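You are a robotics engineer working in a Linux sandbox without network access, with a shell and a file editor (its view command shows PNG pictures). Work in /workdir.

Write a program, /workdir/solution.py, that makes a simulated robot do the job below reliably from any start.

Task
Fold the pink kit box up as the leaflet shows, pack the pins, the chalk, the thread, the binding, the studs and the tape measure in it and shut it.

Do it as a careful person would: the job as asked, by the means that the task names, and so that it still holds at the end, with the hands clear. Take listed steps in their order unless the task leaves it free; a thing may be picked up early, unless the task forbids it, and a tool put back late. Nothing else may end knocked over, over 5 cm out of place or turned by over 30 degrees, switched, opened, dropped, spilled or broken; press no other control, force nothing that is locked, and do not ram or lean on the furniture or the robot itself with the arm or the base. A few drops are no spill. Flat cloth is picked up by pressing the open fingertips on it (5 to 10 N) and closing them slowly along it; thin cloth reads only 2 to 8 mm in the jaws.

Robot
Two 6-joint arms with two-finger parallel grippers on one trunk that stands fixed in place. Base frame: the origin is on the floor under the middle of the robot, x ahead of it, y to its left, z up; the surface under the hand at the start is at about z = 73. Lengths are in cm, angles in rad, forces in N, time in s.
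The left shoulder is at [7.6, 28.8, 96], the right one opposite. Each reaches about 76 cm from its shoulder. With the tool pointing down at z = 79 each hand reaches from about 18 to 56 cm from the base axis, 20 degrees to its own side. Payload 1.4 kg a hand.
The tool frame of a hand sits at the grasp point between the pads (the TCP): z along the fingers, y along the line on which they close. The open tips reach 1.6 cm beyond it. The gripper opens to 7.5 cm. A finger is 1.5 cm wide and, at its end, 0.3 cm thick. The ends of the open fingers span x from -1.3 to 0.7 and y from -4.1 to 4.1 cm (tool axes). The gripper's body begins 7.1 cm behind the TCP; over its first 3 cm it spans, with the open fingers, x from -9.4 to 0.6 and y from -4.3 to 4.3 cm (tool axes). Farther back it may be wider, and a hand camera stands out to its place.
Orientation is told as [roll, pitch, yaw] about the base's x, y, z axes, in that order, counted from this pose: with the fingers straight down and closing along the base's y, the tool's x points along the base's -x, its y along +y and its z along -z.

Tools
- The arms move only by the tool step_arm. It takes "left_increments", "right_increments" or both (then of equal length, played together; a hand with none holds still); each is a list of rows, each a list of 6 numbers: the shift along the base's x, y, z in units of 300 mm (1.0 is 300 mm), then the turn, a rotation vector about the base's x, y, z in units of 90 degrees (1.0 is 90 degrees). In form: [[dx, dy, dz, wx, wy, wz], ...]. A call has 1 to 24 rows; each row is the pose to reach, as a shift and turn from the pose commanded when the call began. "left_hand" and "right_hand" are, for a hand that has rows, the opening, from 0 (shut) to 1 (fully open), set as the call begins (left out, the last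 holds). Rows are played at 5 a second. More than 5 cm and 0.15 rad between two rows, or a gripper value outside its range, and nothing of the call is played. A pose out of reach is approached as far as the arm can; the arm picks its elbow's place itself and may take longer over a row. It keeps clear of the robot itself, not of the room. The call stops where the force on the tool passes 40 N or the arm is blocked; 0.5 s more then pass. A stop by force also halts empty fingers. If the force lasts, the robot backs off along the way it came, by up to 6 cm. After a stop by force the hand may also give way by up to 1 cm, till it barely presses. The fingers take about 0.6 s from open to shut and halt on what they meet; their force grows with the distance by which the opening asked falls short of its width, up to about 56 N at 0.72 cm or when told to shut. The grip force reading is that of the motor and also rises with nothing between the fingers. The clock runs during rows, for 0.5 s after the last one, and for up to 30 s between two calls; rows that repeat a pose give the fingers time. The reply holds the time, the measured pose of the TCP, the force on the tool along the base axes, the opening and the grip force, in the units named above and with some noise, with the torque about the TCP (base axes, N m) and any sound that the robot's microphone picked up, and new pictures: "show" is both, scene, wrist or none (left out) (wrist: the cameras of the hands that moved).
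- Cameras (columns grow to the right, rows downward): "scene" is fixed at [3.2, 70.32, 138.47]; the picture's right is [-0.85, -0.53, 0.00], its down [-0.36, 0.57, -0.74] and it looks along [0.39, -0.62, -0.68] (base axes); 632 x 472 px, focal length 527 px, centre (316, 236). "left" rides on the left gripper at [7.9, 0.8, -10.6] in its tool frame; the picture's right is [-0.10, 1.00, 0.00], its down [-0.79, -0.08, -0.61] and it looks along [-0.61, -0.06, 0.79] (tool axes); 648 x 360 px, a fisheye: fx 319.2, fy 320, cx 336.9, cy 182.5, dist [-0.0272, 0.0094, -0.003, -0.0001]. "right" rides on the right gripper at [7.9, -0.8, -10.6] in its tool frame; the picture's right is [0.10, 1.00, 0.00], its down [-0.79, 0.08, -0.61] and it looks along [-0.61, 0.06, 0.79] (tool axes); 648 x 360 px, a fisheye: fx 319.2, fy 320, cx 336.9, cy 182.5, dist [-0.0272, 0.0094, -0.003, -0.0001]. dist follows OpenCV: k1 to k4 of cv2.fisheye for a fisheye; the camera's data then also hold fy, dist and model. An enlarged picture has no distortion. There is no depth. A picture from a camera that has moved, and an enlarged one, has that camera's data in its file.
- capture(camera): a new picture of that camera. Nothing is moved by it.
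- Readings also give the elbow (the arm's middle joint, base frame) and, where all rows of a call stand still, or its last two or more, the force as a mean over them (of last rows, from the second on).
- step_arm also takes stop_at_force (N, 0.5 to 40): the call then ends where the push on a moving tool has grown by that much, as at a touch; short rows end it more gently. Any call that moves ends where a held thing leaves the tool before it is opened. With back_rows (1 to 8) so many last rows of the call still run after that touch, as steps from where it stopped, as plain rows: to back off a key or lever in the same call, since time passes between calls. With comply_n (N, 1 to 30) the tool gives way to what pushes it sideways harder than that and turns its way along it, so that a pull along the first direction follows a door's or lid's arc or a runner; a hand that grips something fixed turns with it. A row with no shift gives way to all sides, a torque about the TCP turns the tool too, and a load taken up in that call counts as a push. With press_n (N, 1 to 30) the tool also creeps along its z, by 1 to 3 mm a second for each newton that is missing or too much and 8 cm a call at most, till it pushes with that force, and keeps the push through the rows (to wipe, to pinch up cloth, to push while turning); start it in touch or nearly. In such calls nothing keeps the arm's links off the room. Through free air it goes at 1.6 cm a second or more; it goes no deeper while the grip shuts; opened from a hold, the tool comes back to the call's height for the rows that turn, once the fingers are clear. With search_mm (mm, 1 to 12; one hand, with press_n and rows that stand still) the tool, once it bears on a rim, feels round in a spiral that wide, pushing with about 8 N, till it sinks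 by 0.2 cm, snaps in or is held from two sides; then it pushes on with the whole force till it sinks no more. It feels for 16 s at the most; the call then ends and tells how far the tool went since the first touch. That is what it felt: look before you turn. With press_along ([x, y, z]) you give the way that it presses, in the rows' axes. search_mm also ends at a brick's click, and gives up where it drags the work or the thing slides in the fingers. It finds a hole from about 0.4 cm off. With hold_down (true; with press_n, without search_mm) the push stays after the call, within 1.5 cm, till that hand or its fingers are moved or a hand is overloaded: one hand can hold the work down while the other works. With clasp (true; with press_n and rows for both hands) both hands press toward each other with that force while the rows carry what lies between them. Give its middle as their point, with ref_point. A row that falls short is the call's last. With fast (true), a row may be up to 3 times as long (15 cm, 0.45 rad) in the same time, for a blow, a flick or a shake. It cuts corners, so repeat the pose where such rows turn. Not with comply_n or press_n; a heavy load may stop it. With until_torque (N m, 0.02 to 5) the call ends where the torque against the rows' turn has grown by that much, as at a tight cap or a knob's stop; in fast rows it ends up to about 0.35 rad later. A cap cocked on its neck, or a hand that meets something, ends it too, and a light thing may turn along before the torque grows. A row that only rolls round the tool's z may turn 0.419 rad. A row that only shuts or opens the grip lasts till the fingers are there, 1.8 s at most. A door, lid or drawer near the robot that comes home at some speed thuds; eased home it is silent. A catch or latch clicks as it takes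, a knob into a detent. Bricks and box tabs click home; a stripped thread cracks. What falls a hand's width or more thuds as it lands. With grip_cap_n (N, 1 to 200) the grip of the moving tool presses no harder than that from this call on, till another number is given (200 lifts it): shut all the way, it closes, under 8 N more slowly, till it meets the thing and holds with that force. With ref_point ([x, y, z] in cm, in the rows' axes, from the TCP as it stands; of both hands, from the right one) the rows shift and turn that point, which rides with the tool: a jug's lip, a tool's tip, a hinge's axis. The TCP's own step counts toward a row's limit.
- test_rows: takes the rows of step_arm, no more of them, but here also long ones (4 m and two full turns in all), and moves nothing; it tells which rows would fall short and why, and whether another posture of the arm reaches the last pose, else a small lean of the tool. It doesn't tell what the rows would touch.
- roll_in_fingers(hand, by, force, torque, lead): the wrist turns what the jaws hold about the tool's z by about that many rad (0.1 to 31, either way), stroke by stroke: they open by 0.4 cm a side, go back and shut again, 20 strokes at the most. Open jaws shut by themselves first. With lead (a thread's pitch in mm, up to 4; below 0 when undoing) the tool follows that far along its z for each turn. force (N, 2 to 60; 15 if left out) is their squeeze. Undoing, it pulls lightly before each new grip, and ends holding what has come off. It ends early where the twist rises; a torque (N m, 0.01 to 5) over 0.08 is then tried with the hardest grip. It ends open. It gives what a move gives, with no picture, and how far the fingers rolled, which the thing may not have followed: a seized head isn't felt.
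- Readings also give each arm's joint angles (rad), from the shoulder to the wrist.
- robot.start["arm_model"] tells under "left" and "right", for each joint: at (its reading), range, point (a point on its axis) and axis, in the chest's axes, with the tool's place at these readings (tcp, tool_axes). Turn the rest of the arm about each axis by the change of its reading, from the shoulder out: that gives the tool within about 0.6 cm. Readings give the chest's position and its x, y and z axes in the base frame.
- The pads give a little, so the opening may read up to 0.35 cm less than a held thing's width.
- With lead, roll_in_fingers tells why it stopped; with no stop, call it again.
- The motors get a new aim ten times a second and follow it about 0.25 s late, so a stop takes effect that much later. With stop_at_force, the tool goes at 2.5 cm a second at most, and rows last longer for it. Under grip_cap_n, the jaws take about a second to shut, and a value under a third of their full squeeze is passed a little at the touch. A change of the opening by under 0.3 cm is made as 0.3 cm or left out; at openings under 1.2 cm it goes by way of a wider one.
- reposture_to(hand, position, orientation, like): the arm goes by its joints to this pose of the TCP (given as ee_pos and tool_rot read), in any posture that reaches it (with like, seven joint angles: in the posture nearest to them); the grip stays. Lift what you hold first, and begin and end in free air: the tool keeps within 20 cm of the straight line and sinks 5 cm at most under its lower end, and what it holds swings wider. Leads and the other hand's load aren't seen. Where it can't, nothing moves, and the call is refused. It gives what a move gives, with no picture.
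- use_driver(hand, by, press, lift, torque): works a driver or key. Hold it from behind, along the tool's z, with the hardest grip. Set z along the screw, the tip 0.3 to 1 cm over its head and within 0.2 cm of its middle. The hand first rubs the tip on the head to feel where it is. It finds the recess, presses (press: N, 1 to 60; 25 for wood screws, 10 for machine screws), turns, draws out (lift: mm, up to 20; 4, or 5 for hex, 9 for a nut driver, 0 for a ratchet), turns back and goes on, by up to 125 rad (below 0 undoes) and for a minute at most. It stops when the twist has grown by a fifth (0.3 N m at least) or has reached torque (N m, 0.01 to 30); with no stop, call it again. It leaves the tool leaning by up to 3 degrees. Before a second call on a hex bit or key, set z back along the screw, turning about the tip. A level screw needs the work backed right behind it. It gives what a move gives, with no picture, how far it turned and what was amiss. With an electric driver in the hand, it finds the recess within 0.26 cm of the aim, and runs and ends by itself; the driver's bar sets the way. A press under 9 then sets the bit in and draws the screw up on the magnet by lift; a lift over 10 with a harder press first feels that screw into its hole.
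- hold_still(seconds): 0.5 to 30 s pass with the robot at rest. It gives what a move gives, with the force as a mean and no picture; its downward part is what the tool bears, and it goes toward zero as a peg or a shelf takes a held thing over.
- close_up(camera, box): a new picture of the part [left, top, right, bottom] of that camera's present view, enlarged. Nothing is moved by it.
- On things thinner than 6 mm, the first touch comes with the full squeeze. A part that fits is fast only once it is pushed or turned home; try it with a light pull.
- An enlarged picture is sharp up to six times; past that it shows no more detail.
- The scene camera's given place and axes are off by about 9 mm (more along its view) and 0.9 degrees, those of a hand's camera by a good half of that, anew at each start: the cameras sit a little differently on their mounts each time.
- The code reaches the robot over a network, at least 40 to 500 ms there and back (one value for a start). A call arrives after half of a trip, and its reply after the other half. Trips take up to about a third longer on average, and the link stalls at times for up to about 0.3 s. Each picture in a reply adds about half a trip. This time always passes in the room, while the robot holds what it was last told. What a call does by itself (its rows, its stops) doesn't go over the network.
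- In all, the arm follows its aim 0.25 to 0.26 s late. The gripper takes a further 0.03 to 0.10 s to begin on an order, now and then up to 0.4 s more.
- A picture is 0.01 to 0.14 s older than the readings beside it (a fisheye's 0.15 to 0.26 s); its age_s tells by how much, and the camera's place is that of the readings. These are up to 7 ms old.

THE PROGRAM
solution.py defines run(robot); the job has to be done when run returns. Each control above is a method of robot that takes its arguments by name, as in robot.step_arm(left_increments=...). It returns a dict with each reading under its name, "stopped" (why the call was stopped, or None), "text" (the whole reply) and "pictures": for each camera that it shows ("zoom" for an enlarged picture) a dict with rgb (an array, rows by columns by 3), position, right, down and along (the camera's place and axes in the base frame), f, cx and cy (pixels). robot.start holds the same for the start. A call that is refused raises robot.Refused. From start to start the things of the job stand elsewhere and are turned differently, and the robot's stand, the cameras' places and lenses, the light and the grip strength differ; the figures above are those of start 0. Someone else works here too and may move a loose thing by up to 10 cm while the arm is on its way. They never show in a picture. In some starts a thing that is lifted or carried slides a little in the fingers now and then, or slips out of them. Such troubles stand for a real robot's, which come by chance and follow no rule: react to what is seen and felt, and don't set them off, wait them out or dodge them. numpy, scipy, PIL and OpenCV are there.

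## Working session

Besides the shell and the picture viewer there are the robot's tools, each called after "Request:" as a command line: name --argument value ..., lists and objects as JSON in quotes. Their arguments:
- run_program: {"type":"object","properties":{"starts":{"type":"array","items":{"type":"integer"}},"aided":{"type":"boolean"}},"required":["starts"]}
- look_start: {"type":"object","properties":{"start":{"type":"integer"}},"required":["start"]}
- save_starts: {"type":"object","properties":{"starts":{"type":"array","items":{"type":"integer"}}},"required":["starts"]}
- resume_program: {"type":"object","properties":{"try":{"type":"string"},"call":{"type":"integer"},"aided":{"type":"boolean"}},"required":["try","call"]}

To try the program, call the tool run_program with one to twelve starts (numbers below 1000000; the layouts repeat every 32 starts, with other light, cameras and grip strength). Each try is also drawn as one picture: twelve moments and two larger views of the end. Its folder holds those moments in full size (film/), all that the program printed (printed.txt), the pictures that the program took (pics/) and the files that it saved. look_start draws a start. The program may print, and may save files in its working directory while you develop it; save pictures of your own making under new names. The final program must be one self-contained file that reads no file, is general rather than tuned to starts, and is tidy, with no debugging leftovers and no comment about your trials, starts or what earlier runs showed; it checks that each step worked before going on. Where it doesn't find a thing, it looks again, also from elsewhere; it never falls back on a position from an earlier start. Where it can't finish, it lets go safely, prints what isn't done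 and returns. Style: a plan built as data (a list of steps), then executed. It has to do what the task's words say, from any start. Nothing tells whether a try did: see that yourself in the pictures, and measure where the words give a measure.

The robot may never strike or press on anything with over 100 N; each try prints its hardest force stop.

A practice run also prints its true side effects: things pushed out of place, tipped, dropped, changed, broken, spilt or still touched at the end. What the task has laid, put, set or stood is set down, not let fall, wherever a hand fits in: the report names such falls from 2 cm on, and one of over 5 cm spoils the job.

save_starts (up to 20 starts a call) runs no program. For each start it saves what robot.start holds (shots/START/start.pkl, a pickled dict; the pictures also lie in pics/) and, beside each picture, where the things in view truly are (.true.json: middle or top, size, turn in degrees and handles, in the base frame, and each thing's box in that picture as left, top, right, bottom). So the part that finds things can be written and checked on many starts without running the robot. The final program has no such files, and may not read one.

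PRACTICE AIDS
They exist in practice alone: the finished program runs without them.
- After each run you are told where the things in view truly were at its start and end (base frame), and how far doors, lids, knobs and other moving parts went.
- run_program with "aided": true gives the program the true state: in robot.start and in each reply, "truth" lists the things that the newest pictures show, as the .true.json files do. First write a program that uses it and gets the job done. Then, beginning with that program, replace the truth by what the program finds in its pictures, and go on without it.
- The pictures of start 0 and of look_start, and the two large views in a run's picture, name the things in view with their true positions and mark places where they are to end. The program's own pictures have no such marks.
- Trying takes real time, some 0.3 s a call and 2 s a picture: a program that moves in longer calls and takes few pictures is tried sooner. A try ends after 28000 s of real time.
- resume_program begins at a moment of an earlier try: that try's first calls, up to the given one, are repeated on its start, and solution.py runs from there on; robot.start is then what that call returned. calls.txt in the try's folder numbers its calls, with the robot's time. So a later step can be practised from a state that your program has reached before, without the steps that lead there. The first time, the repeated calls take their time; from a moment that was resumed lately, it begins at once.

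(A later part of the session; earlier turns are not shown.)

Request:
run_program --starts '[232,234,237,238,239,240,241,242,243,244,245,612]' --aided false

```text
start 232: the program ran to its end; ended at 1731 s after 681 calls; force stops 0; side effects: none; picture: runs/136_start232/film.png
truly, at the start (base frame, cm): pink kit box middle [36.0, 25.1, 73.1], turned 16.0 degrees; pins middle [38.5, -30.1, 74.8], turned 114.0 degrees; pink kit box inside top [36.0, 25.3, 73.3], turned 16.0 degrees; chalk middle [43.7, -18.0, 74.7], turned 104.0 degrees; thread middle [55.4, -24.0, 74.8], turned 118.0 degrees; binding middle [52.2, -15.0, 74.8], turned 107.0 degrees; studs middle [35.2, -21.0, 74.8], turned 110.0 degrees; tape measure middle [46.9, -26.9, 74.8], turned 110.0 degrees; pink kit box left front ear middle [26.5, 11.1, 73.1], turned to -0.0 degrees (shut 90.0, open 0.0); pink kit box inner wall middle [40.5, 9.8, 73.1], turned to -0.0 degrees (shut 90.0, open 0.0); pink kit box wall top middle [39.8, 12.3, 73.1], turned to -0.0 degrees (shut 90.0, open 0.0); pink kit box front wall middle [39.0, 15.0, 73.1], turned to -0.0 degrees (shut 90.0, open 0.0); pink kit box left side middle [23.5, 21.4, 73.1], turned to 0.0 degrees (shut 90.0, open 0.0); small work board middle [45.3, -22.5, 73.4], turned 110.0 degrees; pink kit box left back ear middle [20.5, 31.5, 73.1], turned to 0.0 degrees (shut 90.0, open 0.0); pink kit box right front ear middle [51.6, 18.5, 73.1], turned to -0.0 degrees (shut 90.0, open 0.0)
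truly, at the end (base frame, cm): pink kit box middle [36.2, 4.0, 73.1], turned 4.0 degrees; pink kit box inside top [36.2, 4.2, 73.3], turned 4.0 degrees; small work board middle [45.3, -22.5, 73.4], turned 110.0 degrees; pink kit box back wall middle [35.6, 12.3, 75.6], turned to 87.4 degrees (shut 90.0, open 0.0); pink kit box left back ear middle [27.7, 11.3, 75.6], turned to 89.4 degrees (shut 90.0, open 0.0); pink kit box lid middle [36.2, 4.8, 77.9], turned to 93.3 degrees (shut 90.0, open 0.0); pink kit box wall top middle [36.8, -3.8, 78.0], turned to 84.8 degrees (shut 90.0, open 0.0); pink kit box right lid wing middle [46.3, 5.2, 76.0], turned to 92.9 degrees (shut 90.0, open 0.0); pink kit box right side middle [46.9, 4.8, 75.6], turned to 89.3 degrees (shut 90.0, open 0.0); pink kit box front wall middle [36.8, -4.1, 75.6], turned to 89.4 degrees (shut 90.0, open 0.0); pink kit box inner wall middle [36.8, -3.4, 75.7], turned to 94.3 degrees (shut 90.0, open 0.0); pink kit box lid flap middle [36.7, -3.0, 75.8], turned to 86.4 degrees (shut 90.0, open 0.0); pink kit box left lid wing middle [26.1, 3.7, 76.0], turned to 92.5 degrees (shut 90.0, open 0.0); pink kit box left side middle [25.6, 3.3, 75.6], turned to 89.6 degrees (shut 90.0, open 0.0)
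truly, parts that move: pink kit box left front ear turns from 90 (shut) to 0 (open) degrees: -0 at the start, -17.1 to 147.8 on the way, 89.6 at the end; pink kit box inner wall turns from 90 (shut) to 0 (open) degrees: -0 at the start, -0 to 126.7 on the way, 94.3 at the end; pink kit box wall top turns from 90 (shut) to 0 (open) degrees: -0 at the start, -0.3 to 86.1 on the way, 84.8 at the end; pink kit box front wall turns from 90 (shut) to 0 (open) degrees: -0 at the start, -0.3 to 90.6 on the way, 89.4 at the end; pink kit box left side turns from 90 (shut) to 0 (open) degrees: 0 at the start, 0 to 143.6 on the way, 89.6 at the end; pink kit box left back ear turns from 90 (shut) to 0 (open) degrees: 0 at the start, -17.5 to 147.5 on the way, 89.4 at the end; pink kit box right front ear turns from 90 (shut) to 0 (open) degrees: -0 at the start, -22.1 to 154.6 on the way, 89.6 at the end; pink kit box right side turns from 90 (shut) to 0 (open) degrees: 0 at the start, 0 to 145.6 on the way, 89.3 at the end
While lifting the right side: there is no place at which it can be done
The box is folded, packed and shut.

start 234: the program ran to its end; ended at 1725 s after 700 calls; force stops 0; side effects: none; picture: runs/136_start234/film.png
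truly, at the start (base frame, cm): pink kit box middle [41.5, 18.7, 73.1], turned -75.0 degrees; pins middle [55.8, -4.3, 74.8], turned -76.0 degrees; pink kit box inside top [41.7, 18.7, 73.3], turned -75.0 degrees; chalk middle [48.5, -15.2, 74.7], turned -86.0 degrees; thread middle [38.0, -7.2, 74.8], turned -72.0 degrees; binding middle [39.6, -16.7, 74.8], turned -83.0 degrees; studs middle [57.4, -13.7, 74.8], turned -80.0 degrees; tape measure middle [46.9, -5.9, 74.8], turned -80.0 degrees; pink kit box front wall middle [31.3, 15.9, 73.1], turned to -0.0 degrees (shut 90.0, open 0.0); pink kit box wall top middle [28.6, 15.2, 73.1], turned to -0.0 degrees (shut 90.0, open 0.0); pink kit box inner wall middle [26.1, 14.5, 73.1], turned to -0.0 degrees (shut 90.0, open 0.0); pink kit box right front ear middle [34.5, 3.3, 73.1], turned to -0.0 degrees (shut 90.0, open 0.0); pink kit box right side middle [44.9, 6.1, 73.1], turned to 0.0 degrees (shut 90.0, open 0.0); small work board middle [47.7, -10.5, 73.4], turned -80.0 degrees; pink kit box left front ear middle [27.7, 28.5, 73.1], turned to -0.0 degrees (shut 90.0, open 0.0); pink kit box left side middle [38.1, 31.3, 73.1], turned to 0.0 degrees (shut 90.0, open 0.0)
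truly, at the end (base frame, cm): pink kit box middle [33.2, 11.8, 73.1], turned 2.0 degrees; pink kit box back wall middle [32.9, 20.0, 75.6], turned to 87.5 degrees (shut 90.0, open 0.0); pink kit box lid middle [33.2, 12.5, 77.6], turned to 94.7 degrees (shut 90.0, open 0.0); pink kit box right lid wing middle [43.3, 12.6, 75.8], turned to 93.5 degrees (shut 90.0, open 0.0); pink kit box left back ear middle [25.0, 19.3, 75.6], turned to 89.4 degrees (shut 90.0, open 0.0); pink kit box right side middle [43.8, 12.2, 75.6], turned to 90.2 degrees (shut 90.0, open 0.0); pink kit box wall top middle [33.5, 3.9, 78.0], turned to 84.1 degrees (shut 90.0, open 0.0); pink kit box left lid wing middle [23.1, 11.9, 75.8], turned to 92.3 degrees (shut 90.0, open 0.0); small work board middle [47.7, -10.5, 73.4], turned -80.0 degrees; pink kit box left side middle [22.5, 11.4, 75.6], turned to 89.6 degrees (shut 90.0, open 0.0); pink kit box inner wall middle [33.5, 4.3, 75.7], turned to 95.0 degrees (shut 90.0, open 0.0); pink kit box front wall middle [33.5, 3.6, 75.6], turned to 89.4 degrees (shut 90.0, open 0.0)
truly, parts that move: pink kit box front wall turns from 90 (shut) to 0 (open) degrees: -0 at the start, -0.2 to 90.6 on the way, 89.4 at the end; pink kit box wall top turns from 90 (shut) to 0 (open) degrees: -0 at the start, -1 to 85.4 on the way, 84.1 at the end; pink kit box inner wall turns from 90 (shut) to 0 (open) degrees: -0 at the start, -0 to 127.4 on the way, 95 at the end; pink kit box right front ear turns from 90 (shut) to 0 (open) degrees: -0 at the start, -18.5 to 154.4 on the way, 89.6 at the end; pink kit box right side turns from 90 (shut) to 0 (open) degrees: 0 at the start, 0 to 144.1 on the way, 90.2 at the end; pink kit box left front ear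 turns from 90 (shut) to 0 (open) degrees: -0 at the start, -16.6 to 147.7 on the way, 89.6 at the end; pink kit box left side turns from 90 (shut) to 0 (open) degrees: 0 at the start, 0 to 143.4 on the way, 89.6 at the end; pink kit box left back ear turns from 90 (shut) to 0 (open) degrees: 0 at the start, -16.9 to 146.6 on the way, 89.4 at the end
While packing the pins: the pins lay elsewhere
The box is folded, packed and shut.

start 237: the program ran to its end; ended at 2036 s after 763 calls; force stops 1, the hardest at 40 N; side effects: none; picture: runs/136_start237/film.png
truly, at the start (base frame, cm): pink kit box middle [52.6, 20.3, 73.1], turned 25.0 degrees; pins middle [60.5, -21.4, 74.8], turned -114.0 degrees; pink kit box inside top [52.5, 20.4, 73.3], turned 25.0 degrees; chalk middle [48.1, -25.7, 74.7], turned -124.0 degrees; thread middle [44.6, -13.0, 74.8], turned -110.0 degrees; binding middle [40.1, -21.5, 74.8], turned -121.0 degrees; studs middle [56.1, -29.9, 74.8], turned -118.0 degrees; tape measure middle [52.5, -17.4, 74.8], turned -118.0 degrees; pink kit box left side middle [40.8, 14.7, 73.1], turned to 0.0 degrees (shut 90.0, open 0.0); pink kit box left back ear middle [36.3, 24.2, 73.1], turned to 0.0 degrees (shut 90.0, open 0.0); pink kit box left front ear middle [45.4, 5.0, 73.1], turned to -0.0 degrees (shut 90.0, open 0.0); pink kit box left lid wing middle [32.8, 34.1, 73.1], turned to 0.0 degrees (shut 90.0, open 0.0); small work board middle [50.3, -21.4, 73.4], turned -118.0 degrees; pink kit box back wall middle [48.1, 29.9, 73.1], turned to -0.0 degrees (shut 90.0, open 0.0); pink kit box front wall middle [57.1, 10.7, 73.1], turned to -0.0 degrees (shut 90.0, open 0.0); pink kit box wall top middle [58.3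, 8.2, 73.1], turned to -0.0 degrees (shut 90.0, open 0.0)
truly, at the end (base frame, cm): pink kit box middle [33.5, 7.0, 73.1], turned 4.0 degrees; pink kit box back wall middle [32.9, 15.2, 75.6], turned to 87.5 degrees (shut 90.0, open 0.0); small work board middle [50.3, -21.4, 73.4], turned -118.0 degrees; pink kit box lid middle [33.4, 7.7, 77.8], turned to 93.9 degrees (shut 90.0, open 0.0); pink kit box right lid wing middle [43.6, 8.1, 75.9], turned to 92.1 degrees (shut 90.0, open 0.0); pink kit box left back ear middle [25.0, 14.2, 75.6], turned to 89.5 degrees (shut 90.0, open 0.0); pink kit box right side middle [44.1, 7.7, 75.6], turned to 89.6 degrees (shut 90.0, open 0.0); pink kit box wall top middle [34.1, -0.9, 78.0], turned to 80.6 degrees (shut 90.0, open 0.0); pink kit box left lid wing middle [23.4, 6.7, 75.9], turned to 92.4 degrees (shut 90.0, open 0.0); pink kit box left side middle [22.8, 6.2, 75.6], turned to 89.5 degrees (shut 90.0, open 0.0); pink kit box front wall middle [34.1, -1.2, 75.6], turned to 89.5 degrees (shut 90.0, open 0.0); pink kit box lid flap middle [34.0, 0.0, 75.6], turned to 85.8 degrees (shut 90.0, open 0.0); pink kit box inner wall middle [34.0, -0.5, 75.7], turned to 98.4 degrees (shut 90.0, open 0.0)
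truly, parts that move: pink kit box left side turns from 90 (shut) to 0 (open) degrees: 0 at the start, 0 to 145 on the way, 89.5 at the end; pink kit box left back ear turns from 90 (shut) to 0 (open) degrees: 0 at the start, -21.1 to 147 on the way, 89.5 at the end; pink kit box left front ear turns from 90 (shut) to 0 (open) degrees: -0 at the start, -20.7 to 147.7 on the way, 89.6 at the end; pink kit box left lid wing turns from 90 (shut) to 0 (open) degrees: 0 at the start, 0 to 156.5 on the way, 92.4 at the end; pink kit box back wall turns from 90 (shut) to 0 (open) degrees: -0 at the start, -1.6 to 90.5 on the way, 87.5 at the end; pink kit box front wall turns from 90 (shut) to 0 (open) degrees: -0 at the start, -0.2 to 90.6 on the way, 89.5 at the end; pink kit box wall top turns from 90 (shut) to 0 (open) degrees: -0 at the start, -0.6 to 82.1 on the way, 80.6 at the end; pink kit box lid turns from 90 (shut) to 0 (open) degrees: 0 at the start, -0.4 to 93.9 on the way, 93.9 at the end
While lifting the left side: stopped in row 6 (left hand): the force on the tool passed its limit at 40 N (the readings are from after the stop); the commanded pose is now the measured one
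While turning in the right back ear: the arm fell short
The box is folded, packed and shut.

start 238: the program ran to its end; ended at 1695 s after 691 calls; force stops 0; side effects: none; picture: runs/136_start238/film.png
truly, at the start (base frame, cm): pink kit box middle [37.3, 20.4, 73.1], turned -60.0 degrees; pins middle [52.3, -26.3, 74.8], turned -103.0 degrees; pink kit box inside top [37.4, 20.5, 73.3], turned -60.0 degrees; chalk middle [40.9, -32.9, 74.7], turned -113.0 degrees; thread middle [35.1, -21.1, 74.8], turned -99.0 degrees; binding middle [32.3, -30.3, 74.8], turned -110.0 degrees; studs middle [49.5, -35.5, 74.8], turned -107.0 degrees; tape measure middle [43.6, -23.9, 74.8], turned -107.0 degrees; pink kit box right front ear middle [34.4, 3.7, 73.1], turned to -0.0 degrees (shut 90.0, open 0.0); pink kit box inner wall middle [23.4, 12.4, 73.1], turned to -0.0 degrees (shut 90.0, open 0.0); pink kit box wall top middle [25.7, 13.8, 73.1], turned to -0.0 degrees (shut 90.0, open 0.0); pink kit box front wall middle [28.1, 15.1, 73.1], turned to -0.0 degrees (shut 90.0, open 0.0); pink kit box right side middle [43.8, 9.0, 73.1], turned to 0.0 degrees (shut 90.0, open 0.0); small work board middle [42.3, -28.3, 73.4], turned -107.0 degrees; pink kit box left front ear middle [21.5, 26.4, 73.1], turned to -0.0 degrees (shut 90.0, open 0.0); pink kit box right back ear middle [52.9, 14.3, 73.1], turned to 0.0 degrees (shut 90.0, open 0.0)
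truly, at the end (base frame, cm): pink kit box middle [39.0, 3.2, 73.1], turned 6.0 degrees; pink kit box inside top [39.0, 3.4, 73.3], turned 6.0 degrees; small work board middle [42.3, -28.3, 73.4], turned -107.0 degrees; pink kit box back wall middle [38.2, 11.4, 75.6], turned to 87.5 degrees (shut 90.0, open 0.0); pink kit box wall top middle [39.8, -4.6, 78.0], turned to 80.4 degrees (shut 90.0, open 0.0); pink kit box left back ear middle [30.3, 10.2, 75.6], turned to 89.4 degrees (shut 90.0, open 0.0); pink kit box lid middle [38.9, 3.9, 77.7], turned to 94.2 degrees (shut 90.0, open 0.0); pink kit box front wall middle [39.9, -4.9, 75.6], turned to 89.5 degrees (shut 90.0, open 0.0); pink kit box inner wall middle [39.8, -4.2, 75.7], turned to 98.6 degrees (shut 90.0, open 0.0); pink kit box lid flap middle [39.7, -3.8, 75.5], turned to 85.5 degrees (shut 90.0, open 0.0); pink kit box right side middle [49.6, 4.3, 75.6], turned to 89.8 degrees (shut 90.0, open 0.0); pink kit box left lid wing middle [28.9, 2.6, 75.9], turned to 91.9 degrees (shut 90.0, open 0.0); pink kit box left side middle [28.4, 2.1, 75.6], turned to 89.7 degrees (shut 90.0, open 0.0)
truly, parts that move: pink kit box right front ear turns from 90 (shut) to 0 (open) degrees: -0 at the start, -18.6 to 154.3 on the way, 89.6 at the end; pink kit box inner wall turns from 90 (shut) to 0 (open) degrees: -0 at the start, -0 to 127.9 on the way, 98.6 at the end; pink kit box wall top turns from 90 (shut) to 0 (open) degrees: -0 at the start, -0.8 to 81.7 on the way, 80.4 at the end; pink kit box front wall turns from 90 (shut) to 0 (open) degrees: -0 at the start, -0.2 to 90.6 on the way, 89.5 at the end; pink kit box right side turns from 90 (shut) to 0 (open) degrees: 0 at the start, 0 to 144.2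 on the way, 89.8 at the end; pink kit box left front ear turns from 90 (shut) to 0 (open) degrees: -0 at the start, -19.4 to 147.5 on the way, 89.6 at the end; pink kit box right back ear turns from 90 (shut) to 0 (open) degrees: 0 at the start, -18.9 to 147.4 on the way, 89.4 at the end; pink kit box left back ear turns from 90 (shut) to 0 (open) degrees: 0 at the start, -19.7 to 146.9 on the way, 89.4 at the end
While packing the studs: the studs lay elsewhere
The box is folded, packed and shut.

start 239: the program ran to its end; ended at 1770 s after 603 calls; force stops 0; side effects: none; picture: runs/136_start239/film.png
truly, at the start (base frame, cm): pink kit box middle [41.7, 11.1, 73.1], turned -33.0 degrees; pins middle [40.7, -36.3, 74.8], turned 175.0 degrees; pink kit box inside top [41.8, 11.3, 73.3], turned -33.0 degrees; chalk middle [32.6, -26.0, 74.7], turned 165.0 degrees; thread middle [43.4, -18.5, 74.8], turned 179.0 degrees; binding middle [33.9, -17.1, 74.8], turned 168.0 degrees; studs middle [31.2, -34.9, 74.8], turned 171.0 degrees; tape measure middle [41.9, -27.4, 74.8], turned 171.0 degrees; pink kit box inner wall middle [33.0, -2.3, 73.1], turned to -0.0 degrees (shut 90.0, open 0.0); pink kit box wall top middle [34.5, -0.1, 73.1], turned to -0.0 degrees (shut 90.0, open 0.0); small work board middle [37.3, -26.7, 73.4], turned 171.0 degrees; pink kit box left front ear middle [24.9, 9.1, 73.1], turned to -0.0 degrees (shut 90.0, open 0.0); pink kit box front wall middle [35.9, 2.2, 73.1], turned to -0.0 degrees (shut 90.0, open 0.0); pink kit box left side middle [30.7, 18.2, 73.1], turned to 0.0 degrees (shut 90.0, open 0.0); pink kit box right front ear middle [46.8, -5.0, 73.1], turned to -0.0 degrees (shut 90.0, open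 0.0); pink kit box right side middle [52.7, 4.0, 73.1], turned to 0.0 degrees (shut 90.0, open 0.0)
truly, at the end (base frame, cm): pink kit box middle [38.5, 5.1, 73.1], turned -3.0 degrees; pink kit box inside top [38.5, 5.3, 73.3], turned -3.0 degrees; small work board middle [37.3, -26.7, 73.4], turned 171.0 degrees; pink kit box back wall middle [38.9, 13.4, 75.6], turned to 87.4 degrees (shut 90.0, open 0.0); pink kit box left back ear middle [30.9, 13.3, 75.6], turned to 89.4 degrees (shut 90.0, open 0.0); pink kit box lid middle [38.6, 5.8, 77.9], turned to 93.2 degrees (shut 90.0, open 0.0); pink kit box wall top middle [38.2, -2.7, 78.0], turned to 83.0 degrees (shut 90.0, open 0.0); pink kit box right lid wing middle [48.7, 5.1, 76.0], turned to 92.5 degrees (shut 90.0, open 0.0); pink kit box left lid wing middle [28.4, 6.0, 76.0], turned to 92.3 degrees (shut 90.0, open 0.0); pink kit box front wall middle [38.1, -3.1, 75.6], turned to 89.4 degrees (shut 90.0, open 0.0); pink kit box right side middle [49.1, 4.6, 75.6], turned to 90.3 degrees (shut 90.0, open 0.0); pink kit box left side middle [27.9, 5.6, 75.6], turned to 89.6 degrees (shut 90.0, open 0.0); pink kit box inner wall middle [38.2, -2.3, 75.7], turned to 96.1 degrees (shut 90.0, open 0.0); pink kit box lid flap middle [38.2, -1.9, 75.8], turned to 86.5 degrees (shut 90.0, open 0.0)
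truly, parts that move: pink kit box inner wall turns from 90 (shut) to 0 (open) degrees: -0 at the start, -0 to 127 on the way, 96.1 at the end; pink kit box wall top turns from 90 (shut) to 0 (open) degrees: -0 at the start, -0.9 to 84.3 on the way, 83 at the end; pink kit box left front ear turns from 90 (shut) to 0 (open) degrees: -0 at the start, -19.1 to 147.5 on the way, 89.6 at the end; pink kit box front wall turns from 90 (shut) to 0 (open) degrees: -0 at the start, -0.2 to 90.6 on the way, 89.4 at the end; pink kit box left side turns from 90 (shut) to 0 (open) degrees: 0 at the start, 0 to 144.4 on the way, 89.6 at the end; pink kit box right front ear turns from 90 (shut) to 0 (open) degrees: -0 at the start, -19 to 154.1 on the way, 89.6 at the end; pink kit box right side turns from 90 (shut) to 0 (open) degrees: 0 at the start, 0 to 144.3 on the way, 90.3 at the end; pink kit box left back ear turns from 90 (shut) to 0 (open) degrees: 0 at the start, -19.4 to 146.6 on the way, 89.4 at the end
The box is folded, packed and shut.

start 240: the program ran to its end; ended at 1712 s after 582 calls; force stops 0; side effects: none; picture: runs/136_start240/film.png
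truly, at the start (base frame, cm): pink kit box middle [36.9, 13.4, 73.1], turned -98.0 degrees; pins middle [34.8, -22.7, 74.8], turned 33.0 degrees; pink kit box inside top [37.1, 13.4, 73.3], turned -98.0 degrees; chalk middle [47.5, -25.9, 74.7], turned 23.0 degrees; thread middle [43.5, -38.4, 74.8], turned 37.0 degrees; binding middle [51.9, -33.7, 74.8], turned 26.0 degrees; studs middle [43.1, -18.0, 74.8], turned 29.0 degrees; tape measure middle [39.3, -30.5, 74.8], turned 29.0 degrees; pink kit box right front ear middle [24.5, 1.9, 73.1], turned to -0.0 degrees (shut 90.0, open 0.0); pink kit box right side middle [35.1, 0.5, 73.1], turned to 0.0 degrees (shut 90.0, open 0.0); small work board middle [43.3, -28.2, 73.4], turned 29.0 degrees; pink kit box front wall middle [26.4, 14.9, 73.1], turned to -0.0 degrees (shut 90.0, open 0.0); pink kit box wall top middle [23.7, 15.2, 73.1], turned to -0.0 degrees (shut 90.0, open 0.0); pink kit box inner wall middle [21.1, 15.6, 73.1], turned to -0.0 degrees (shut 90.0, open 0.0); pink kit box right back ear middle [45.5, -1.0, 73.1], turned to 0.0 degrees (shut 90.0, open 0.0); pink kit box back wall middle [47.4, 11.9, 73.1], turned to -0.0 degrees (shut 90.0, open 0.0)
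truly, at the end (base frame, cm): pink kit box middle [32.6, 13.6, 73.1], turned 1.0 degrees; pink kit box back wall middle [32.4, 21.9, 75.6], turned to 87.5 degrees (shut 90.0, open 0.0); pink kit box lid middle [32.6, 14.4, 77.6], turned to 94.7 degrees (shut 90.0, open 0.0); small work board middle [43.3, -28.2, 73.4], turned 29.0 degrees; pink kit box right lid wing middle [42.7, 14.3, 75.8], turned to 92.4 degrees (shut 90.0, open 0.0); pink kit box right side middle [43.2, 13.9, 75.6], turned to 90.0 degrees (shut 90.0, open 0.0); pink kit box left back ear middle [24.4, 21.3, 75.6], turned to 89.4 degrees (shut 90.0, open 0.0); pink kit box wall top middle [32.7, 5.8, 78.0], turned to 81.5 degrees (shut 90.0, open 0.0); pink kit box left lid wing middle [22.4, 13.9, 75.8], turned to 91.8 degrees (shut 90.0, open 0.0); pink kit box inner wall middle [32.7, 6.2, 75.7], turned to 97.6 degrees (shut 90.0, open 0.0); pink kit box left side middle [21.9, 13.4, 75.6], turned to 89.6 degrees (shut 90.0, open 0.0); pink kit box front wall middle [32.8, 5.5, 75.6], turned to 89.5 degrees (shut 90.0, open 0.0)
truly, parts that move: pink kit box right front ear turns from 90 (shut) to 0 (open) degrees: -0 at the start, -17.9 to 154.4 on the way, 89.6 at the end; pink kit box right side turns from 90 (shut) to 0 (open) degrees: 0 at the start, 0 to 143.9 on the way, 90 at the end; pink kit box front wall turns from 90 (shut) to 0 (open) degrees: -0 at the start, -0.2 to 90.7 on the way, 89.5 at the end; pink kit box wall top turns from 90 (shut) to 0 (open) degrees: -0 at the start, -0.6 to 83.5 on the way, 81.5 at the end; pink kit box inner wall turns from 90 (shut) to 0 (open) degrees: -0 at the start, -0 to 127.5 on the way, 97.6 at the end; pink kit box right back ear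 turns from 90 (shut) to 0 (open) degrees: 0 at the start, -18.3 to 147.5 on the way, 89.4 at the end; pink kit box back wall turns from 90 (shut) to 0 (open) degrees: -0 at the start, -0.6 to 90.5 on the way, 87.5 at the end; pink kit box left side turns from 90 (shut) to 0 (open) degrees: 0 at the start, 0 to 143.6 on the way, 89.6 at the end
The box is folded, packed and shut.

start 241: the program ran to its end; ended at 1616 s after 657 calls; force stops 0; side effects: none; picture: runs/136_start241/film.png
truly, at the start (base frame, cm): pink kit box middle [40.9, 13.9, 73.1], turned 56.0 degrees; pins middle [28.5, -35.8, 74.8], turned 140.0 degrees; pink kit box inside top [40.8, 14.0, 73.3], turned 56.0 degrees; chalk middle [27.8, -22.6, 74.7], turned 130.0 degrees; thread middle [40.9, -22.8, 74.8], turned 144.0 degrees; binding middle [34.0, -16.1, 74.8], turned 133.0 degrees; studs middle [21.5, -29.1, 74.8], turned 136.0 degrees; tape measure middle [34.6, -29.1, 74.8], turned 136.0 degrees; pink kit box left side middle [33.7, 3.0, 73.1], turned to 0.0 degrees (shut 90.0, open 0.0); small work board middle [31.2, -25.9, 73.4], turned 136.0 degrees; pink kit box left back ear middle [24.9, 8.9, 73.1], turned to 0.0 degrees (shut 90.0, open 0.0); pink kit box left front ear middle [42.6, -2.9, 73.1], turned to -0.0 degrees (shut 90.0, open 0.0); pink kit box left lid wing middle [16.8, 15.5, 73.1], turned to 0.0 degrees (shut 90.0, open 0.0); pink kit box back wall middle [32.1, 19.8, 73.1], turned to -0.0 degrees (shut 90.0, open 0.0); pink kit box front wall middle [49.7, 8.0, 73.1], turned to -0.0 degrees (shut 90.0, open 0.0); pink kit box lid middle [23.8, 25.4, 73.1], turned to 0.0 degrees (shut 90.0, open 0.0)
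truly, at the end (base frame, cm): pink kit box middle [34.1, 8.9, 73.1], turned 4.0 degrees; pink kit box back wall middle [33.5, 17.1, 75.6], turned to 87.5 degrees (shut 90.0, open 0.0); small work board middle [31.2, -25.9, 73.4], turned 136.0 degrees; pink kit box lid middle [34.0, 9.6, 77.7], turned to 94.4 degrees (shut 90.0, open 0.0); pink kit box right lid wing middle [44.2, 10.0, 75.8], turned to 92.3 degrees (shut 90.0, open 0.0); pink kit box left back ear middle [25.6, 16.1, 75.6], turned to 89.5 degrees (shut 90.0, open 0.0); pink kit box right side middle [44.7, 9.6, 75.6], turned to 90.2 degrees (shut 90.0, open 0.0); pink kit box left lid wing middle [23.9, 8.6, 75.8], turned to 91.9 degrees (shut 90.0, open 0.0); pink kit box wall top middle [34.6, 1.0, 78.0], turned to 81.0 degrees (shut 90.0, open 0.0); pink kit box left side middle [23.4, 8.1, 75.6], turned to 89.6 degrees (shut 90.0, open 0.0); pink kit box inner wall middle [34.6, 1.4, 75.7], turned to 98.0 degrees (shut 90.0, open 0.0); pink kit box front wall middle [34.6, 0.7, 75.6], turned to 89.5 degrees (shut 90.0, open 0.0); kit box leaflet middle [75.6, 18.8, 86.3], turned -87.0 degrees
truly, parts that move: pink kit box left side turns from 90 (shut) to 0 (open) degrees: 0 at the start, 0 to 143.5 on the way, 89.6 at the end; pink kit box left back ear turns from 90 (shut) to 0 (open) degrees: 0 at the start, -17 to 143.3 on the way, 89.5 at the end; pink kit box left front ear turns from 90 (shut) to 0 (open) degrees: -0 at the start, -16.7 to 147.4 on the way, 89.6 at the end; pink kit box left lid wing turns from 90 (shut) to 0 (open) degrees: 0 at the start, 0 to 155.4 on the way, 91.9 at the end; pink kit box back wall turns from 90 (shut) to 0 (open) degrees: -0 at the start, -1.5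 to 90.5 on the way, 87.5 at the end; pink kit box front wall turns from 90 (shut) to 0 (open) degrees: -0 at the start, -0.3 to 90.6 on the way, 89.5 at the end; pink kit box lid turns from 90 (shut) to 0 (open) degrees: 0 at the start, -0.2 to 94.4 on the way, 94.4 at the end; pink kit box right back ear turns from 90 (shut) to 0 (open) degrees: 0 at the start, -22.1 to 154.2 on the way, 89.4 at the end
While packing the studs: the studs slipped out
The box is folded, packed and shut.

start 242: the program ran to its end; ended at 2264 s after 912 calls; force stops 1, the hardest at 40 N; side effects: none; picture: runs/136_start242/film.png
truly, at the start (base frame, cm): pink kit box middle [42.4, 15.1, 73.1], turned -88.0 degrees; pins middle [56.7, -8.7, 74.8], turned -57.0 degrees; pink kit box inside top [42.6, 15.1, 73.3], turned -88.0 degrees; chalk middle [53.6, -21.5, 74.7], turned -67.0 degrees; thread middle [41.0, -17.6, 74.8], turned -53.0 degrees; binding middle [45.8, -26.0, 74.8], turned -64.0 degrees; studs middle [61.4, -17.1, 74.8], turned -61.0 degrees; tape measure middle [49.0, -13.3, 74.8], turned -61.0 degrees; pink kit box right front ear middle [32.1, 1.7, 73.1], turned to -0.0 degrees (shut 90.0, open 0.0); pink kit box front wall middle [31.9, 14.8, 73.1], turned to -0.0 degrees (shut 90.0, open 0.0); pink kit box wall top middle [29.1, 14.7, 73.1], turned to -0.0 degrees (shut 90.0, open 0.0); pink kit box inner wall middle [26.4, 14.6, 73.1], turned to -0.0 degrees (shut 90.0, open 0.0); pink kit box right side middle [42.9, 2.0, 73.1], turned to 0.0 degrees (shut 90.0, open 0.0); pink kit box left front ear middle [31.3, 27.8, 73.1], turned to -0.0 degrees (shut 90.0, open 0.0); pink kit box right back ear middle [53.4, 2.4, 73.1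], turned to 0.0 degrees (shut 90.0, open 0.0); pink kit box back wall middle [53.0, 15.5, 73.1], turned to -0.0 degrees (shut 90.0, open 0.0)
truly, at the end (base frame, cm): pink kit box middle [37.5, 4.4, 73.1], turned -1.0 degrees; pink kit box inside top [37.5, 4.6, 73.3], turned -1.0 degrees; pink kit box back wall middle [37.6, 12.7, 75.6], turned to 87.4 degrees (shut 90.0, open 0.0); pink kit box left back ear middle [29.6, 12.4, 75.6], turned to 89.4 degrees (shut 90.0, open 0.0); small work board middle [51.2, -17.3, 73.4], turned -61.0 degrees; pink kit box lid middle [37.5, 5.1, 77.8], turned to 93.5 degrees (shut 90.0, open 0.0); pink kit box wall top middle [37.4, -3.4, 78.0], turned to 83.2 degrees (shut 90.0, open 0.0); pink kit box right lid wing middle [47.6, 4.7, 76.0], turned to 93.0 degrees (shut 90.0, open 0.0); pink kit box front wall middle [37.4, -3.7, 75.6], turned to 89.4 degrees (shut 90.0, open 0.0); pink kit box inner wall middle [37.4, -3.0, 75.7], turned to 95.9 degrees (shut 90.0, open 0.0); pink kit box right side middle [48.1, 4.3, 75.6], turned to 91.3 degrees (shut 90.0, open 0.0); pink kit box lid flap middle [37.4, -2.6, 75.7], turned to 86.2 degrees (shut 90.0, open 0.0); pink kit box left lid wing middle [27.4, 5.0, 76.0], turned to 92.0 degrees (shut 90.0, open 0.0); pink kit box left side middle [26.8, 4.6, 75.6], turned to 89.6 degrees (shut 90.0, open 0.0)
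truly, parts that move: pink kit box right front ear turns from 90 (shut) to 0 (open) degrees: -0 at the start, -18.7 to 147.7 on the way, 89.6 at the end; pink kit box front wall turns from 90 (shut) to 0 (open) degrees: -0 at the start, -0.7 to 90.6 on the way, 89.4 at the end; pink kit box wall top turns from 90 (shut) to 0 (open) degrees: -0 at the start, -1.2 to 84.9 on the way, 83.2 at the end; pink kit box inner wall turns from 90 (shut) to 0 (open) degrees: -0 at the start, -0.2 to 126.4 on the way, 95.9 at the end; pink kit box right side turns from 90 (shut) to 0 (open) degrees: 0 at the start, 0 to 144.3 on the way, 91.3 at the end; pink kit box left front ear turns from 90 (shut) to 0 (open) degrees: -0 at the start, -14.6 to 146.8 on the way, 89.6 at the end; pink kit box right back ear turns from 90 (shut) to 0 (open) degrees: 0 at the start, -19.1 to 153.5 on the way, 89.5 at the end; pink kit box back wall turns from 90 (shut) to 0 (open) degrees: -0 at the start, -0.8 to 90.5 on the way, 87.4 at the end
While lifting the right side: stopped in row 5 (left hand): the force on the tool passed its limit at 40 N (the readings are from after the stop); the commanded pose is now the measured one
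While turning in the right front ear: the arm fell short
The box is folded, packed and shut.

start 243: the program ran to its end; ended at 2001 s after 793 calls; force stops 0; side effects: none; picture: runs/136_start243/film.png
truly, at the start (base frame, cm): pink kit box middle [48.1, 23.5, 73.1], turned 43.0 degrees; pins middle [39.0, -13.5, 74.8], turned 74.0 degrees; pink kit box inside top [48.0, 23.7, 73.3], turned 43.0 degrees; chalk middle [50.7, -7.6, 74.7], turned 64.0 degrees; thread middle [55.9, -19.7, 74.8], turned 78.0 degrees; binding middle [59.2, -10.7, 74.8], turned 67.0 degrees; studs middle [42.3, -4.5, 74.8], turned 70.0 degrees; tape measure middle [47.5, -16.4, 74.8], turned 70.0 degrees; pink kit box left side middle [38.5, 14.7, 73.1], turned to 0.0 degrees (shut 90.0, open 0.0); small work board middle [49.1, -12.1, 73.4], turned 70.0 degrees; pink kit box left back ear middle [31.4, 22.5, 73.1], turned to 0.0 degrees (shut 90.0, open 0.0); pink kit box left front ear middle [45.8, 6.8, 73.1], turned to -0.0 degrees (shut 90.0, open 0.0); pink kit box left lid wing middle [25.1, 30.8, 73.1], turned to 0.0 degrees (shut 90.0, open 0.0); pink kit box back wall middle [41.0, 31.3, 73.1], turned to -0.0 degrees (shut 90.0, open 0.0); pink kit box front wall middle [55.3, 15.7, 73.1], turned to -0.0 degrees (shut 90.0, open 0.0); pink kit box wall top middle [57.1, 13.7, 73.1], turned to -0.0 degrees (shut 90.0, open 0.0)
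truly, at the end (base frame, cm): pink kit box back wall middle [33.0, 23.7, 75.6], turned to 87.5 degrees (shut 90.0, open 0.0); pink kit box lid middle [32.4, 16.2, 77.7], turned to 94.2 degrees (shut 90.0, open 0.0); pink kit box right lid wing middle [42.4, 15.1, 75.9], turned to 92.1 degrees (shut 90.0, open 0.0); pink kit box right side middle [42.9, 14.6, 75.6], turned to 89.9 degrees (shut 90.0, open 0.0); pink kit box left back ear middle [25.0, 23.9, 75.6], turned to 89.4 degrees (shut 90.0, open 0.0); pink kit box wall top middle [31.7, 7.6, 78.0], turned to 79.1 degrees (shut 90.0, open 0.0); pink kit box left lid wing middle [22.2, 16.8, 75.9], turned to 92.0 degrees (shut 90.0, open 0.0); small work board middle [49.1, -12.2, 73.4], turned 70.0 degrees; pink kit box left side middle [21.7, 16.4, 75.6], turned to 89.5 degrees (shut 90.0, open 0.0); pink kit box inner wall middle [31.7, 8.0, 75.7], turned to 99.9 degrees (shut 90.0, open 0.0); pink kit box front wall middle [31.6, 7.3, 75.6], turned to 89.5 degrees (shut 90.0, open 0.0)
truly, parts that move: pink kit box left side turns from 90 (shut) to 0 (open) degrees: 0 at the start, 0 to 143.3 on the way, 89.5 at the end; pink kit box left back ear turns from 90 (shut) to 0 (open) degrees: 0 at the start, -16.6 to 146.7 on the way, 89.4 at the end; pink kit box left front ear turns from 90 (shut) to 0 (open) degrees: -0 at the start, -16.1 to 147.7 on the way, 89.6 at the end; pink kit box left lid wing turns from 90 (shut) to 0 (open) degrees: 0 at the start, 0 to 155.9 on the way, 92 at the end; pink kit box back wall turns from 90 (shut) to 0 (open) degrees: -0 at the start, -1.3 to 90.5 on the way, 87.5 at the end; pink kit box front wall turns from 90 (shut) to 0 (open) degrees: -0 at the start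, -0.6 to 90.6 on the way, 89.5 at the end; pink kit box wall top turns from 90 (shut) to 0 (open) degrees: -0 at the start, -0.9 to 80.5 on the way, 79.1 at the end; pink kit box lid turns from 90 (shut) to 0 (open) degrees: 0 at the start, -0.2 to 94.2 on the way, 94.2 at the end
While folding the right wing: the flap has slipped out
While folding the lid flap: the flap lies too flat
While folding the lid flap: the flap lies too flat
While packing the chalk: the chalk lay elsewhere
The box is folded, packed and shut.

start 244: the program ran to its end; ended at 1857 s after 710 calls; force stops 0; side effects: none; picture: runs/136_start244/film.png
truly, at the start (base frame, cm): pink kit box middle [39.4, 11.8, 73.1], turned -82.0 degrees; pins middle [38.1, -27.7, 74.8], turned -168.0 degrees; pink kit box inside top [39.6, 11.8, 73.3], turned -82.0 degrees; chalk middle [27.4, -20.1, 74.7], turned -178.0 degrees; thread middle [35.7, -9.9, 74.8], turned -164.0 degrees; binding middle [26.2, -11.2, 74.8], turned -175.0 degrees; studs middle [28.6, -29.0, 74.8], turned -172.0 degrees; tape measure middle [36.7, -18.8, 74.8], turned -172.0 degrees; small work board middle [32.2, -19.4, 73.4], turned -172.0 degrees; pink kit box wall top middle [26.2, 10.0, 73.1], turned to -0.0 degrees (shut 90.0, open 0.0); pink kit box inner wall middle [23.6, 9.6, 73.1], turned to -0.0 degrees (shut 90.0, open 0.0); pink kit box front wall middle [28.9, 10.4, 73.1], turned to -0.0 degrees (shut 90.0, open 0.0); pink kit box right front ear middle [30.6, -2.6, 73.1], turned to -0.0 degrees (shut 90.0, open 0.0); pink kit box right side middle [41.2, -1.1, 73.1], turned to 0.0 degrees (shut 90.0, open 0.0); pink kit box left front ear middle [27.0, 23.3, 73.1], turned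 to -0.0 degrees (shut 90.0, open 0.0); pink kit box left side middle [37.6, 24.8, 73.1], turned to 0.0 degrees (shut 90.0, open 0.0)
truly, at the end (base frame, cm): pink kit box middle [39.3, 9.5, 73.1], turned 11.0 degrees; pink kit box inside top [39.3, 9.7, 73.3], turned 11.0 degrees; pink kit box back wall middle [37.8, 17.7, 75.6], turned to 87.5 degrees (shut 90.0, open 0.0); pink kit box lid middle [39.2, 10.2, 77.7], turned to 94.3 degrees (shut 90.0, open 0.0); pink kit box left back ear middle [30.0, 15.8, 75.5], turned to 89.4 degrees (shut 90.0, open 0.0); small work board middle [32.2, -19.5, 73.4], turned -172.0 degrees; pink kit box right lid wing middle [49.2, 11.8, 75.9], turned to 92.6 degrees (shut 90.0, open 0.0); pink kit box right side middle [49.8, 11.5, 75.6], turned to 89.7 degrees (shut 90.0, open 0.0); pink kit box left lid wing middle [29.3, 8.1, 75.9], turned to 92.4 degrees (shut 90.0, open 0.0); pink kit box left side middle [28.8, 7.6, 75.6], turned to 89.9 degrees (shut 90.0, open 0.0); pink kit box wall top middle [40.7, 1.8, 78.0], turned to 82.0 degrees (shut 90.0, open 0.0); pink kit box inner wall middle [40.7, 2.2, 75.7], turned to 97.0 degrees (shut 90.0, open 0.0); pink kit box front wall middle [40.8, 1.5, 75.6], turned to 89.5 degrees (shut 90.0, open 0.0)
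truly, parts that move: pink kit box wall top turns from 90 (shut) to 0 (open) degrees: -0 at the start, -0.8 to 83.3 on the way, 82 at the end; pink kit box inner wall turns from 90 (shut) to 0 (open) degrees: -0 at the start, -0 to 126.5 on the way, 97 at the end; pink kit box front wall turns from 90 (shut) to 0 (open) degrees: -0 at the start, -0.2 to 90.6 on the way, 89.5 at the end; pink kit box right front ear turns from 90 (shut) to 0 (open) degrees: -0 at the start, -18.3 to 154.2 on the way, 89.6 at the end; pink kit box right side turns from 90 (shut) to 0 (open) degrees: 0 at the start, 0 to 144.1 on the way, 89.7 at the end; pink kit box left front ear turns from 90 (shut) to 0 (open) degrees: -0 at the start, -16.4 to 147.8 on the way, 89.6 at the end; pink kit box left side turns from 90 (shut) to 0 (open) degrees: 0 at the start, 0 to 143.3 on the way, 89.9 at the end; pink kit box right back ear turns from 90 (shut) to 0 (open) degrees: 0 at the start, -18.7 to 154 on the way, 89.4 at the end
While folding the lid flap: the flap is not between the jaws
While packing the binding: the binding lay elsewhere
The box is folded, packed and shut.

start 245: the program ran to its end; ended at 1756 s after 650 calls; force stops 0; side effects: none; picture: runs/136_start245/film.png
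truly, at the start (base frame, cm): pink kit box middle [43.5, 19.1, 73.1], turned 28.0 degrees; pins middle [41.3, -17.5, 74.8], turned -73.0 degrees; pink kit box inside top [43.5, 19.3, 73.3], turned 28.0 degrees; chalk middle [34.7, -28.9, 74.7], turned -83.0 degrees; thread middle [23.8, -21.6, 74.8], turned -69.0 degrees; binding middle [25.9, -30.9, 74.8], turned -80.0 degrees; studs middle [43.5, -26.9, 74.8], turned -77.0 degrees; tape measure middle [32.6, -19.8, 74.8], turned -77.0 degrees; pink kit box left front ear middle [37.1, 3.5, 73.1], turned to -0.0 degrees (shut 90.0, open 0.0); pink kit box left side middle [32.0, 13.0, 73.1], turned to 0.0 degrees (shut 90.0, open 0.0); small work board middle [33.6, -24.2, 73.4], turned -77.0 degrees; pink kit box left back ear middle [27.1, 22.3, 73.1], turned to 0.0 degrees (shut 90.0, open 0.0); pink kit box front wall middle [48.5, 9.8, 73.1], turned to -0.0 degrees (shut 90.0, open 0.0); pink kit box wall top middle [49.8, 7.4, 73.1], turned to -0.0 degrees (shut 90.0, open 0.0); pink kit box inner wall middle [51.1, 5.0, 73.1], turned to -0.0 degrees (shut 90.0, open 0.0); pink kit box back wall middle [38.6, 28.4, 73.1], turned to -0.0 degrees (shut 90.0, open 0.0)
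truly, at the end (base frame, cm): pink kit box middle [34.4, 8.8, 73.1], turned -8.0 degrees; pink kit box back wall middle [35.5, 17.0, 75.6], turned to 87.5 degrees (shut 90.0, open 0.0); small work board middle [33.7, -24.2, 73.4], turned -77.0 degrees; pink kit box left back ear middle [27.6, 17.7, 75.6], turned to 89.4 degrees (shut 90.0, open 0.0); pink kit box lid middle [34.5, 9.5, 77.7], turned to 94.2 degrees (shut 90.0, open 0.0); pink kit box right lid wing middle [44.5, 7.9, 75.9], turned to 92.5 degrees (shut 90.0, open 0.0); pink kit box right side middle [45.0, 7.4, 75.6], turned to 90.1 degrees (shut 90.0, open 0.0); pink kit box left lid wing middle [24.4, 10.7, 75.9], turned to 92.2 degrees (shut 90.0, open 0.0); pink kit box left side middle [23.8, 10.3, 75.6], turned to 89.7 degrees (shut 90.0, open 0.0); pink kit box wall top middle [33.3, 1.0, 78.0], turned to 80.5 degrees (shut 90.0, open 0.0); kit box leaflet middle [74.8, 25.6, 86.3], turned -77.0 degrees; pink kit box inner wall middle [33.4, 1.4, 75.7], turned to 98.5 degrees (shut 90.0, open 0.0); pink kit box front wall middle [33.3, 0.7, 75.6], turned to 89.5 degrees (shut 90.0, open 0.0)
truly, parts that move: pink kit box left front ear turns from 90 (shut) to 0 (open) degrees: -0 at the start, -16.9 to 147.2 on the way, 89.6 at the end; pink kit box left side turns from 90 (shut) to 0 (open) degrees: 0 at the start, 0 to 143.5 on the way, 89.7 at the end; pink kit box left back ear turns from 90 (shut) to 0 (open) degrees: 0 at the start, -17.2 to 147.4 on the way, 89.4 at the end; pink kit box front wall turns from 90 (shut) to 0 (open) degrees: -0 at the start, -0.4 to 90.6 on the way, 89.5 at the end; pink kit box wall top turns from 90 (shut) to 0 (open) degrees: -0 at the start,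 -0.9 to 82.3 on the way, 80.5 at the end; pink kit box inner wall turns from 90 (shut) to 0 (open) degrees: -0 at the start, -0 to 127.6 on the way, 98.5 at the end; pink kit box back wall turns from 90 (shut) to 0 (open) degrees: -0 at the start, -1.8 to 90.5 on the way, 87.5 at the end; pink kit box lid turns from 90 (shut) to 0 (open) degrees: 0 at the start, -0.1 to 94.2 on the way, 94.2 at the end
The box is folded, packed and shut.

start 612: the program ran to its end; ended at 2137 s after 824 calls; force stops 0; side effects: none; picture: runs/136_start612/film.png
truly, at the start (base frame, cm): pink kit box middle [30.0, 17.3, 73.1], turned -55.0 degrees; pins middle [43.3, -11.4, 74.8], turned 114.0 degrees; pink kit box inside top [30.1, 17.4, 73.3], turned -55.0 degrees; chalk middle [48.6, 0.7, 74.7], turned 104.0 degrees; thread middle [60.3, -5.3, 74.8], turned 118.0 degrees; binding middle [57.0, 3.8, 74.8], turned 107.0 degrees; studs middle [40.1, -2.3, 74.8], turned 110.0 degrees; tape measure middle [51.7, -8.1, 74.8], turned 110.0 degrees; pink kit box front wall middle [21.2, 11.3, 73.1], turned to -0.0 degrees (shut 90.0, open 0.0); pink kit box right side middle [37.4, 6.5, 73.1], turned to 0.0 degrees (shut 90.0, open 0.0); pink kit box wall top middle [19.0, 9.7, 73.1], turned to -0.0 degrees (shut 90.0, open 0.0); pink kit box back wall middle [38.7, 23.3, 73.1], turned to -0.0 degrees (shut 90.0, open 0.0); pink kit box right front ear middle [28.5, 0.4, 73.1], turned to -0.0 degrees (shut 90.0, open 0.0); pink kit box inner wall middle [16.8, 8.2, 73.1], turned to -0.0 degrees (shut 90.0, open 0.0); pink kit box left side middle [22.6, 28.1, 73.1], turned to 0.0 degrees (shut 90.0, open 0.0); pink kit box right back ear middle [46.0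, 12.5, 73.1], turned to 0.0 degrees (shut 90.0, open 0.0)
truly, at the end (base frame, cm): pink kit box lid middle [29.2, 18.6, 77.7], turned to 94.4 degrees (shut 90.0, open 0.0); pink kit box right side middle [39.9, 18.4, 75.6], turned to 89.5 degrees (shut 90.0, open 0.0); pink kit box back wall middle [28.9, 26.1, 75.6], turned to 87.5 degrees (shut 90.0, open 0.0); pink kit box wall top middle [29.6, 10.0, 78.0], turned to 82.3 degrees (shut 90.0, open 0.0); pink kit box left back ear middle [21.0, 25.3, 75.6], turned to 89.4 degrees (shut 90.0, open 0.0); pink kit box inner wall middle [29.6, 10.4, 75.7], turned to 96.8 degrees (shut 90.0, open 0.0); pink kit box front wall middle [29.7, 9.7, 75.6], turned to 89.4 degrees (shut 90.0, open 0.0); pink kit box left lid wing middle [19.2, 17.9, 75.8], turned to 92.8 degrees (shut 90.0, open 0.0); pink kit box left side middle [18.6, 17.4, 75.6], turned to 89.7 degrees (shut 90.0, open 0.0); kit box leaflet middle [57.4, 56.7, 86.3], turned -47.0 degrees
truly, parts that move: pink kit box front wall turns from 90 (shut) to 0 (open) degrees: -0 at the start, -0.3 to 90.6 on the way, 89.4 at the end; pink kit box right side turns from 90 (shut) to 0 (open) degrees: 0 at the start, 0 to 144.1 on the way, 89.5 at the end; pink kit box wall top turns from 90 (shut) to 0 (open) degrees: -0 at the start, -1.3 to 84.6 on the way, 82.3 at the end; pink kit box back wall turns from 90 (shut) to 0 (open) degrees: -0 at the start, -1.4 to 90.5 on the way, 87.5 at the end; pink kit box right front ear turns from 90 (shut) to 0 (open) degrees: -0 at the start, -18.5 to 154.5 on the way, 89.6 at the end; pink kit box inner wall turns from 90 (shut) to 0 (open) degrees: -0 at the start, -0 to 129 on the way, 96.8 at the end; pink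 kit box left side turns from 90 (shut) to 0 (open) degrees: 0 at the start, 0 to 145.5 on the way, 89.7 at the end; pink kit box right back ear turns from 90 (shut) to 0 (open) degrees: 0 at the start, -18.8 to 154.2 on the way, 89.4 at the end
While packing the binding: the binding lay elsewhere
While packing the tape measure: the tape measure lay elsewhere
The box is folded, packed and shut.
```

```bash
cd /workdir; ./fin 136; cmp solution.py bak/final_136.py && echo same; grep -il "thud\|fell\|drop" runs/136_*/printed.txt runs/136_*/calls.txt; ls runs/136_start241 runs/136_start241/film
```

```text
same
runs/136_start237/printed.txt
runs/136_start242/printed.txt
runs/136_start241:
calls.txt
film
film.png
pics
printed.txt
solution.py

runs/136_start241/film:
00_0s.png
01_48s.png
02_109s.png
03_213s.png
04_336s.png
05_518s.png
06_816s.png
07_943s.png
08_1072s.png
09_1269s.png
10_1489s.png
11_1616s.png
```

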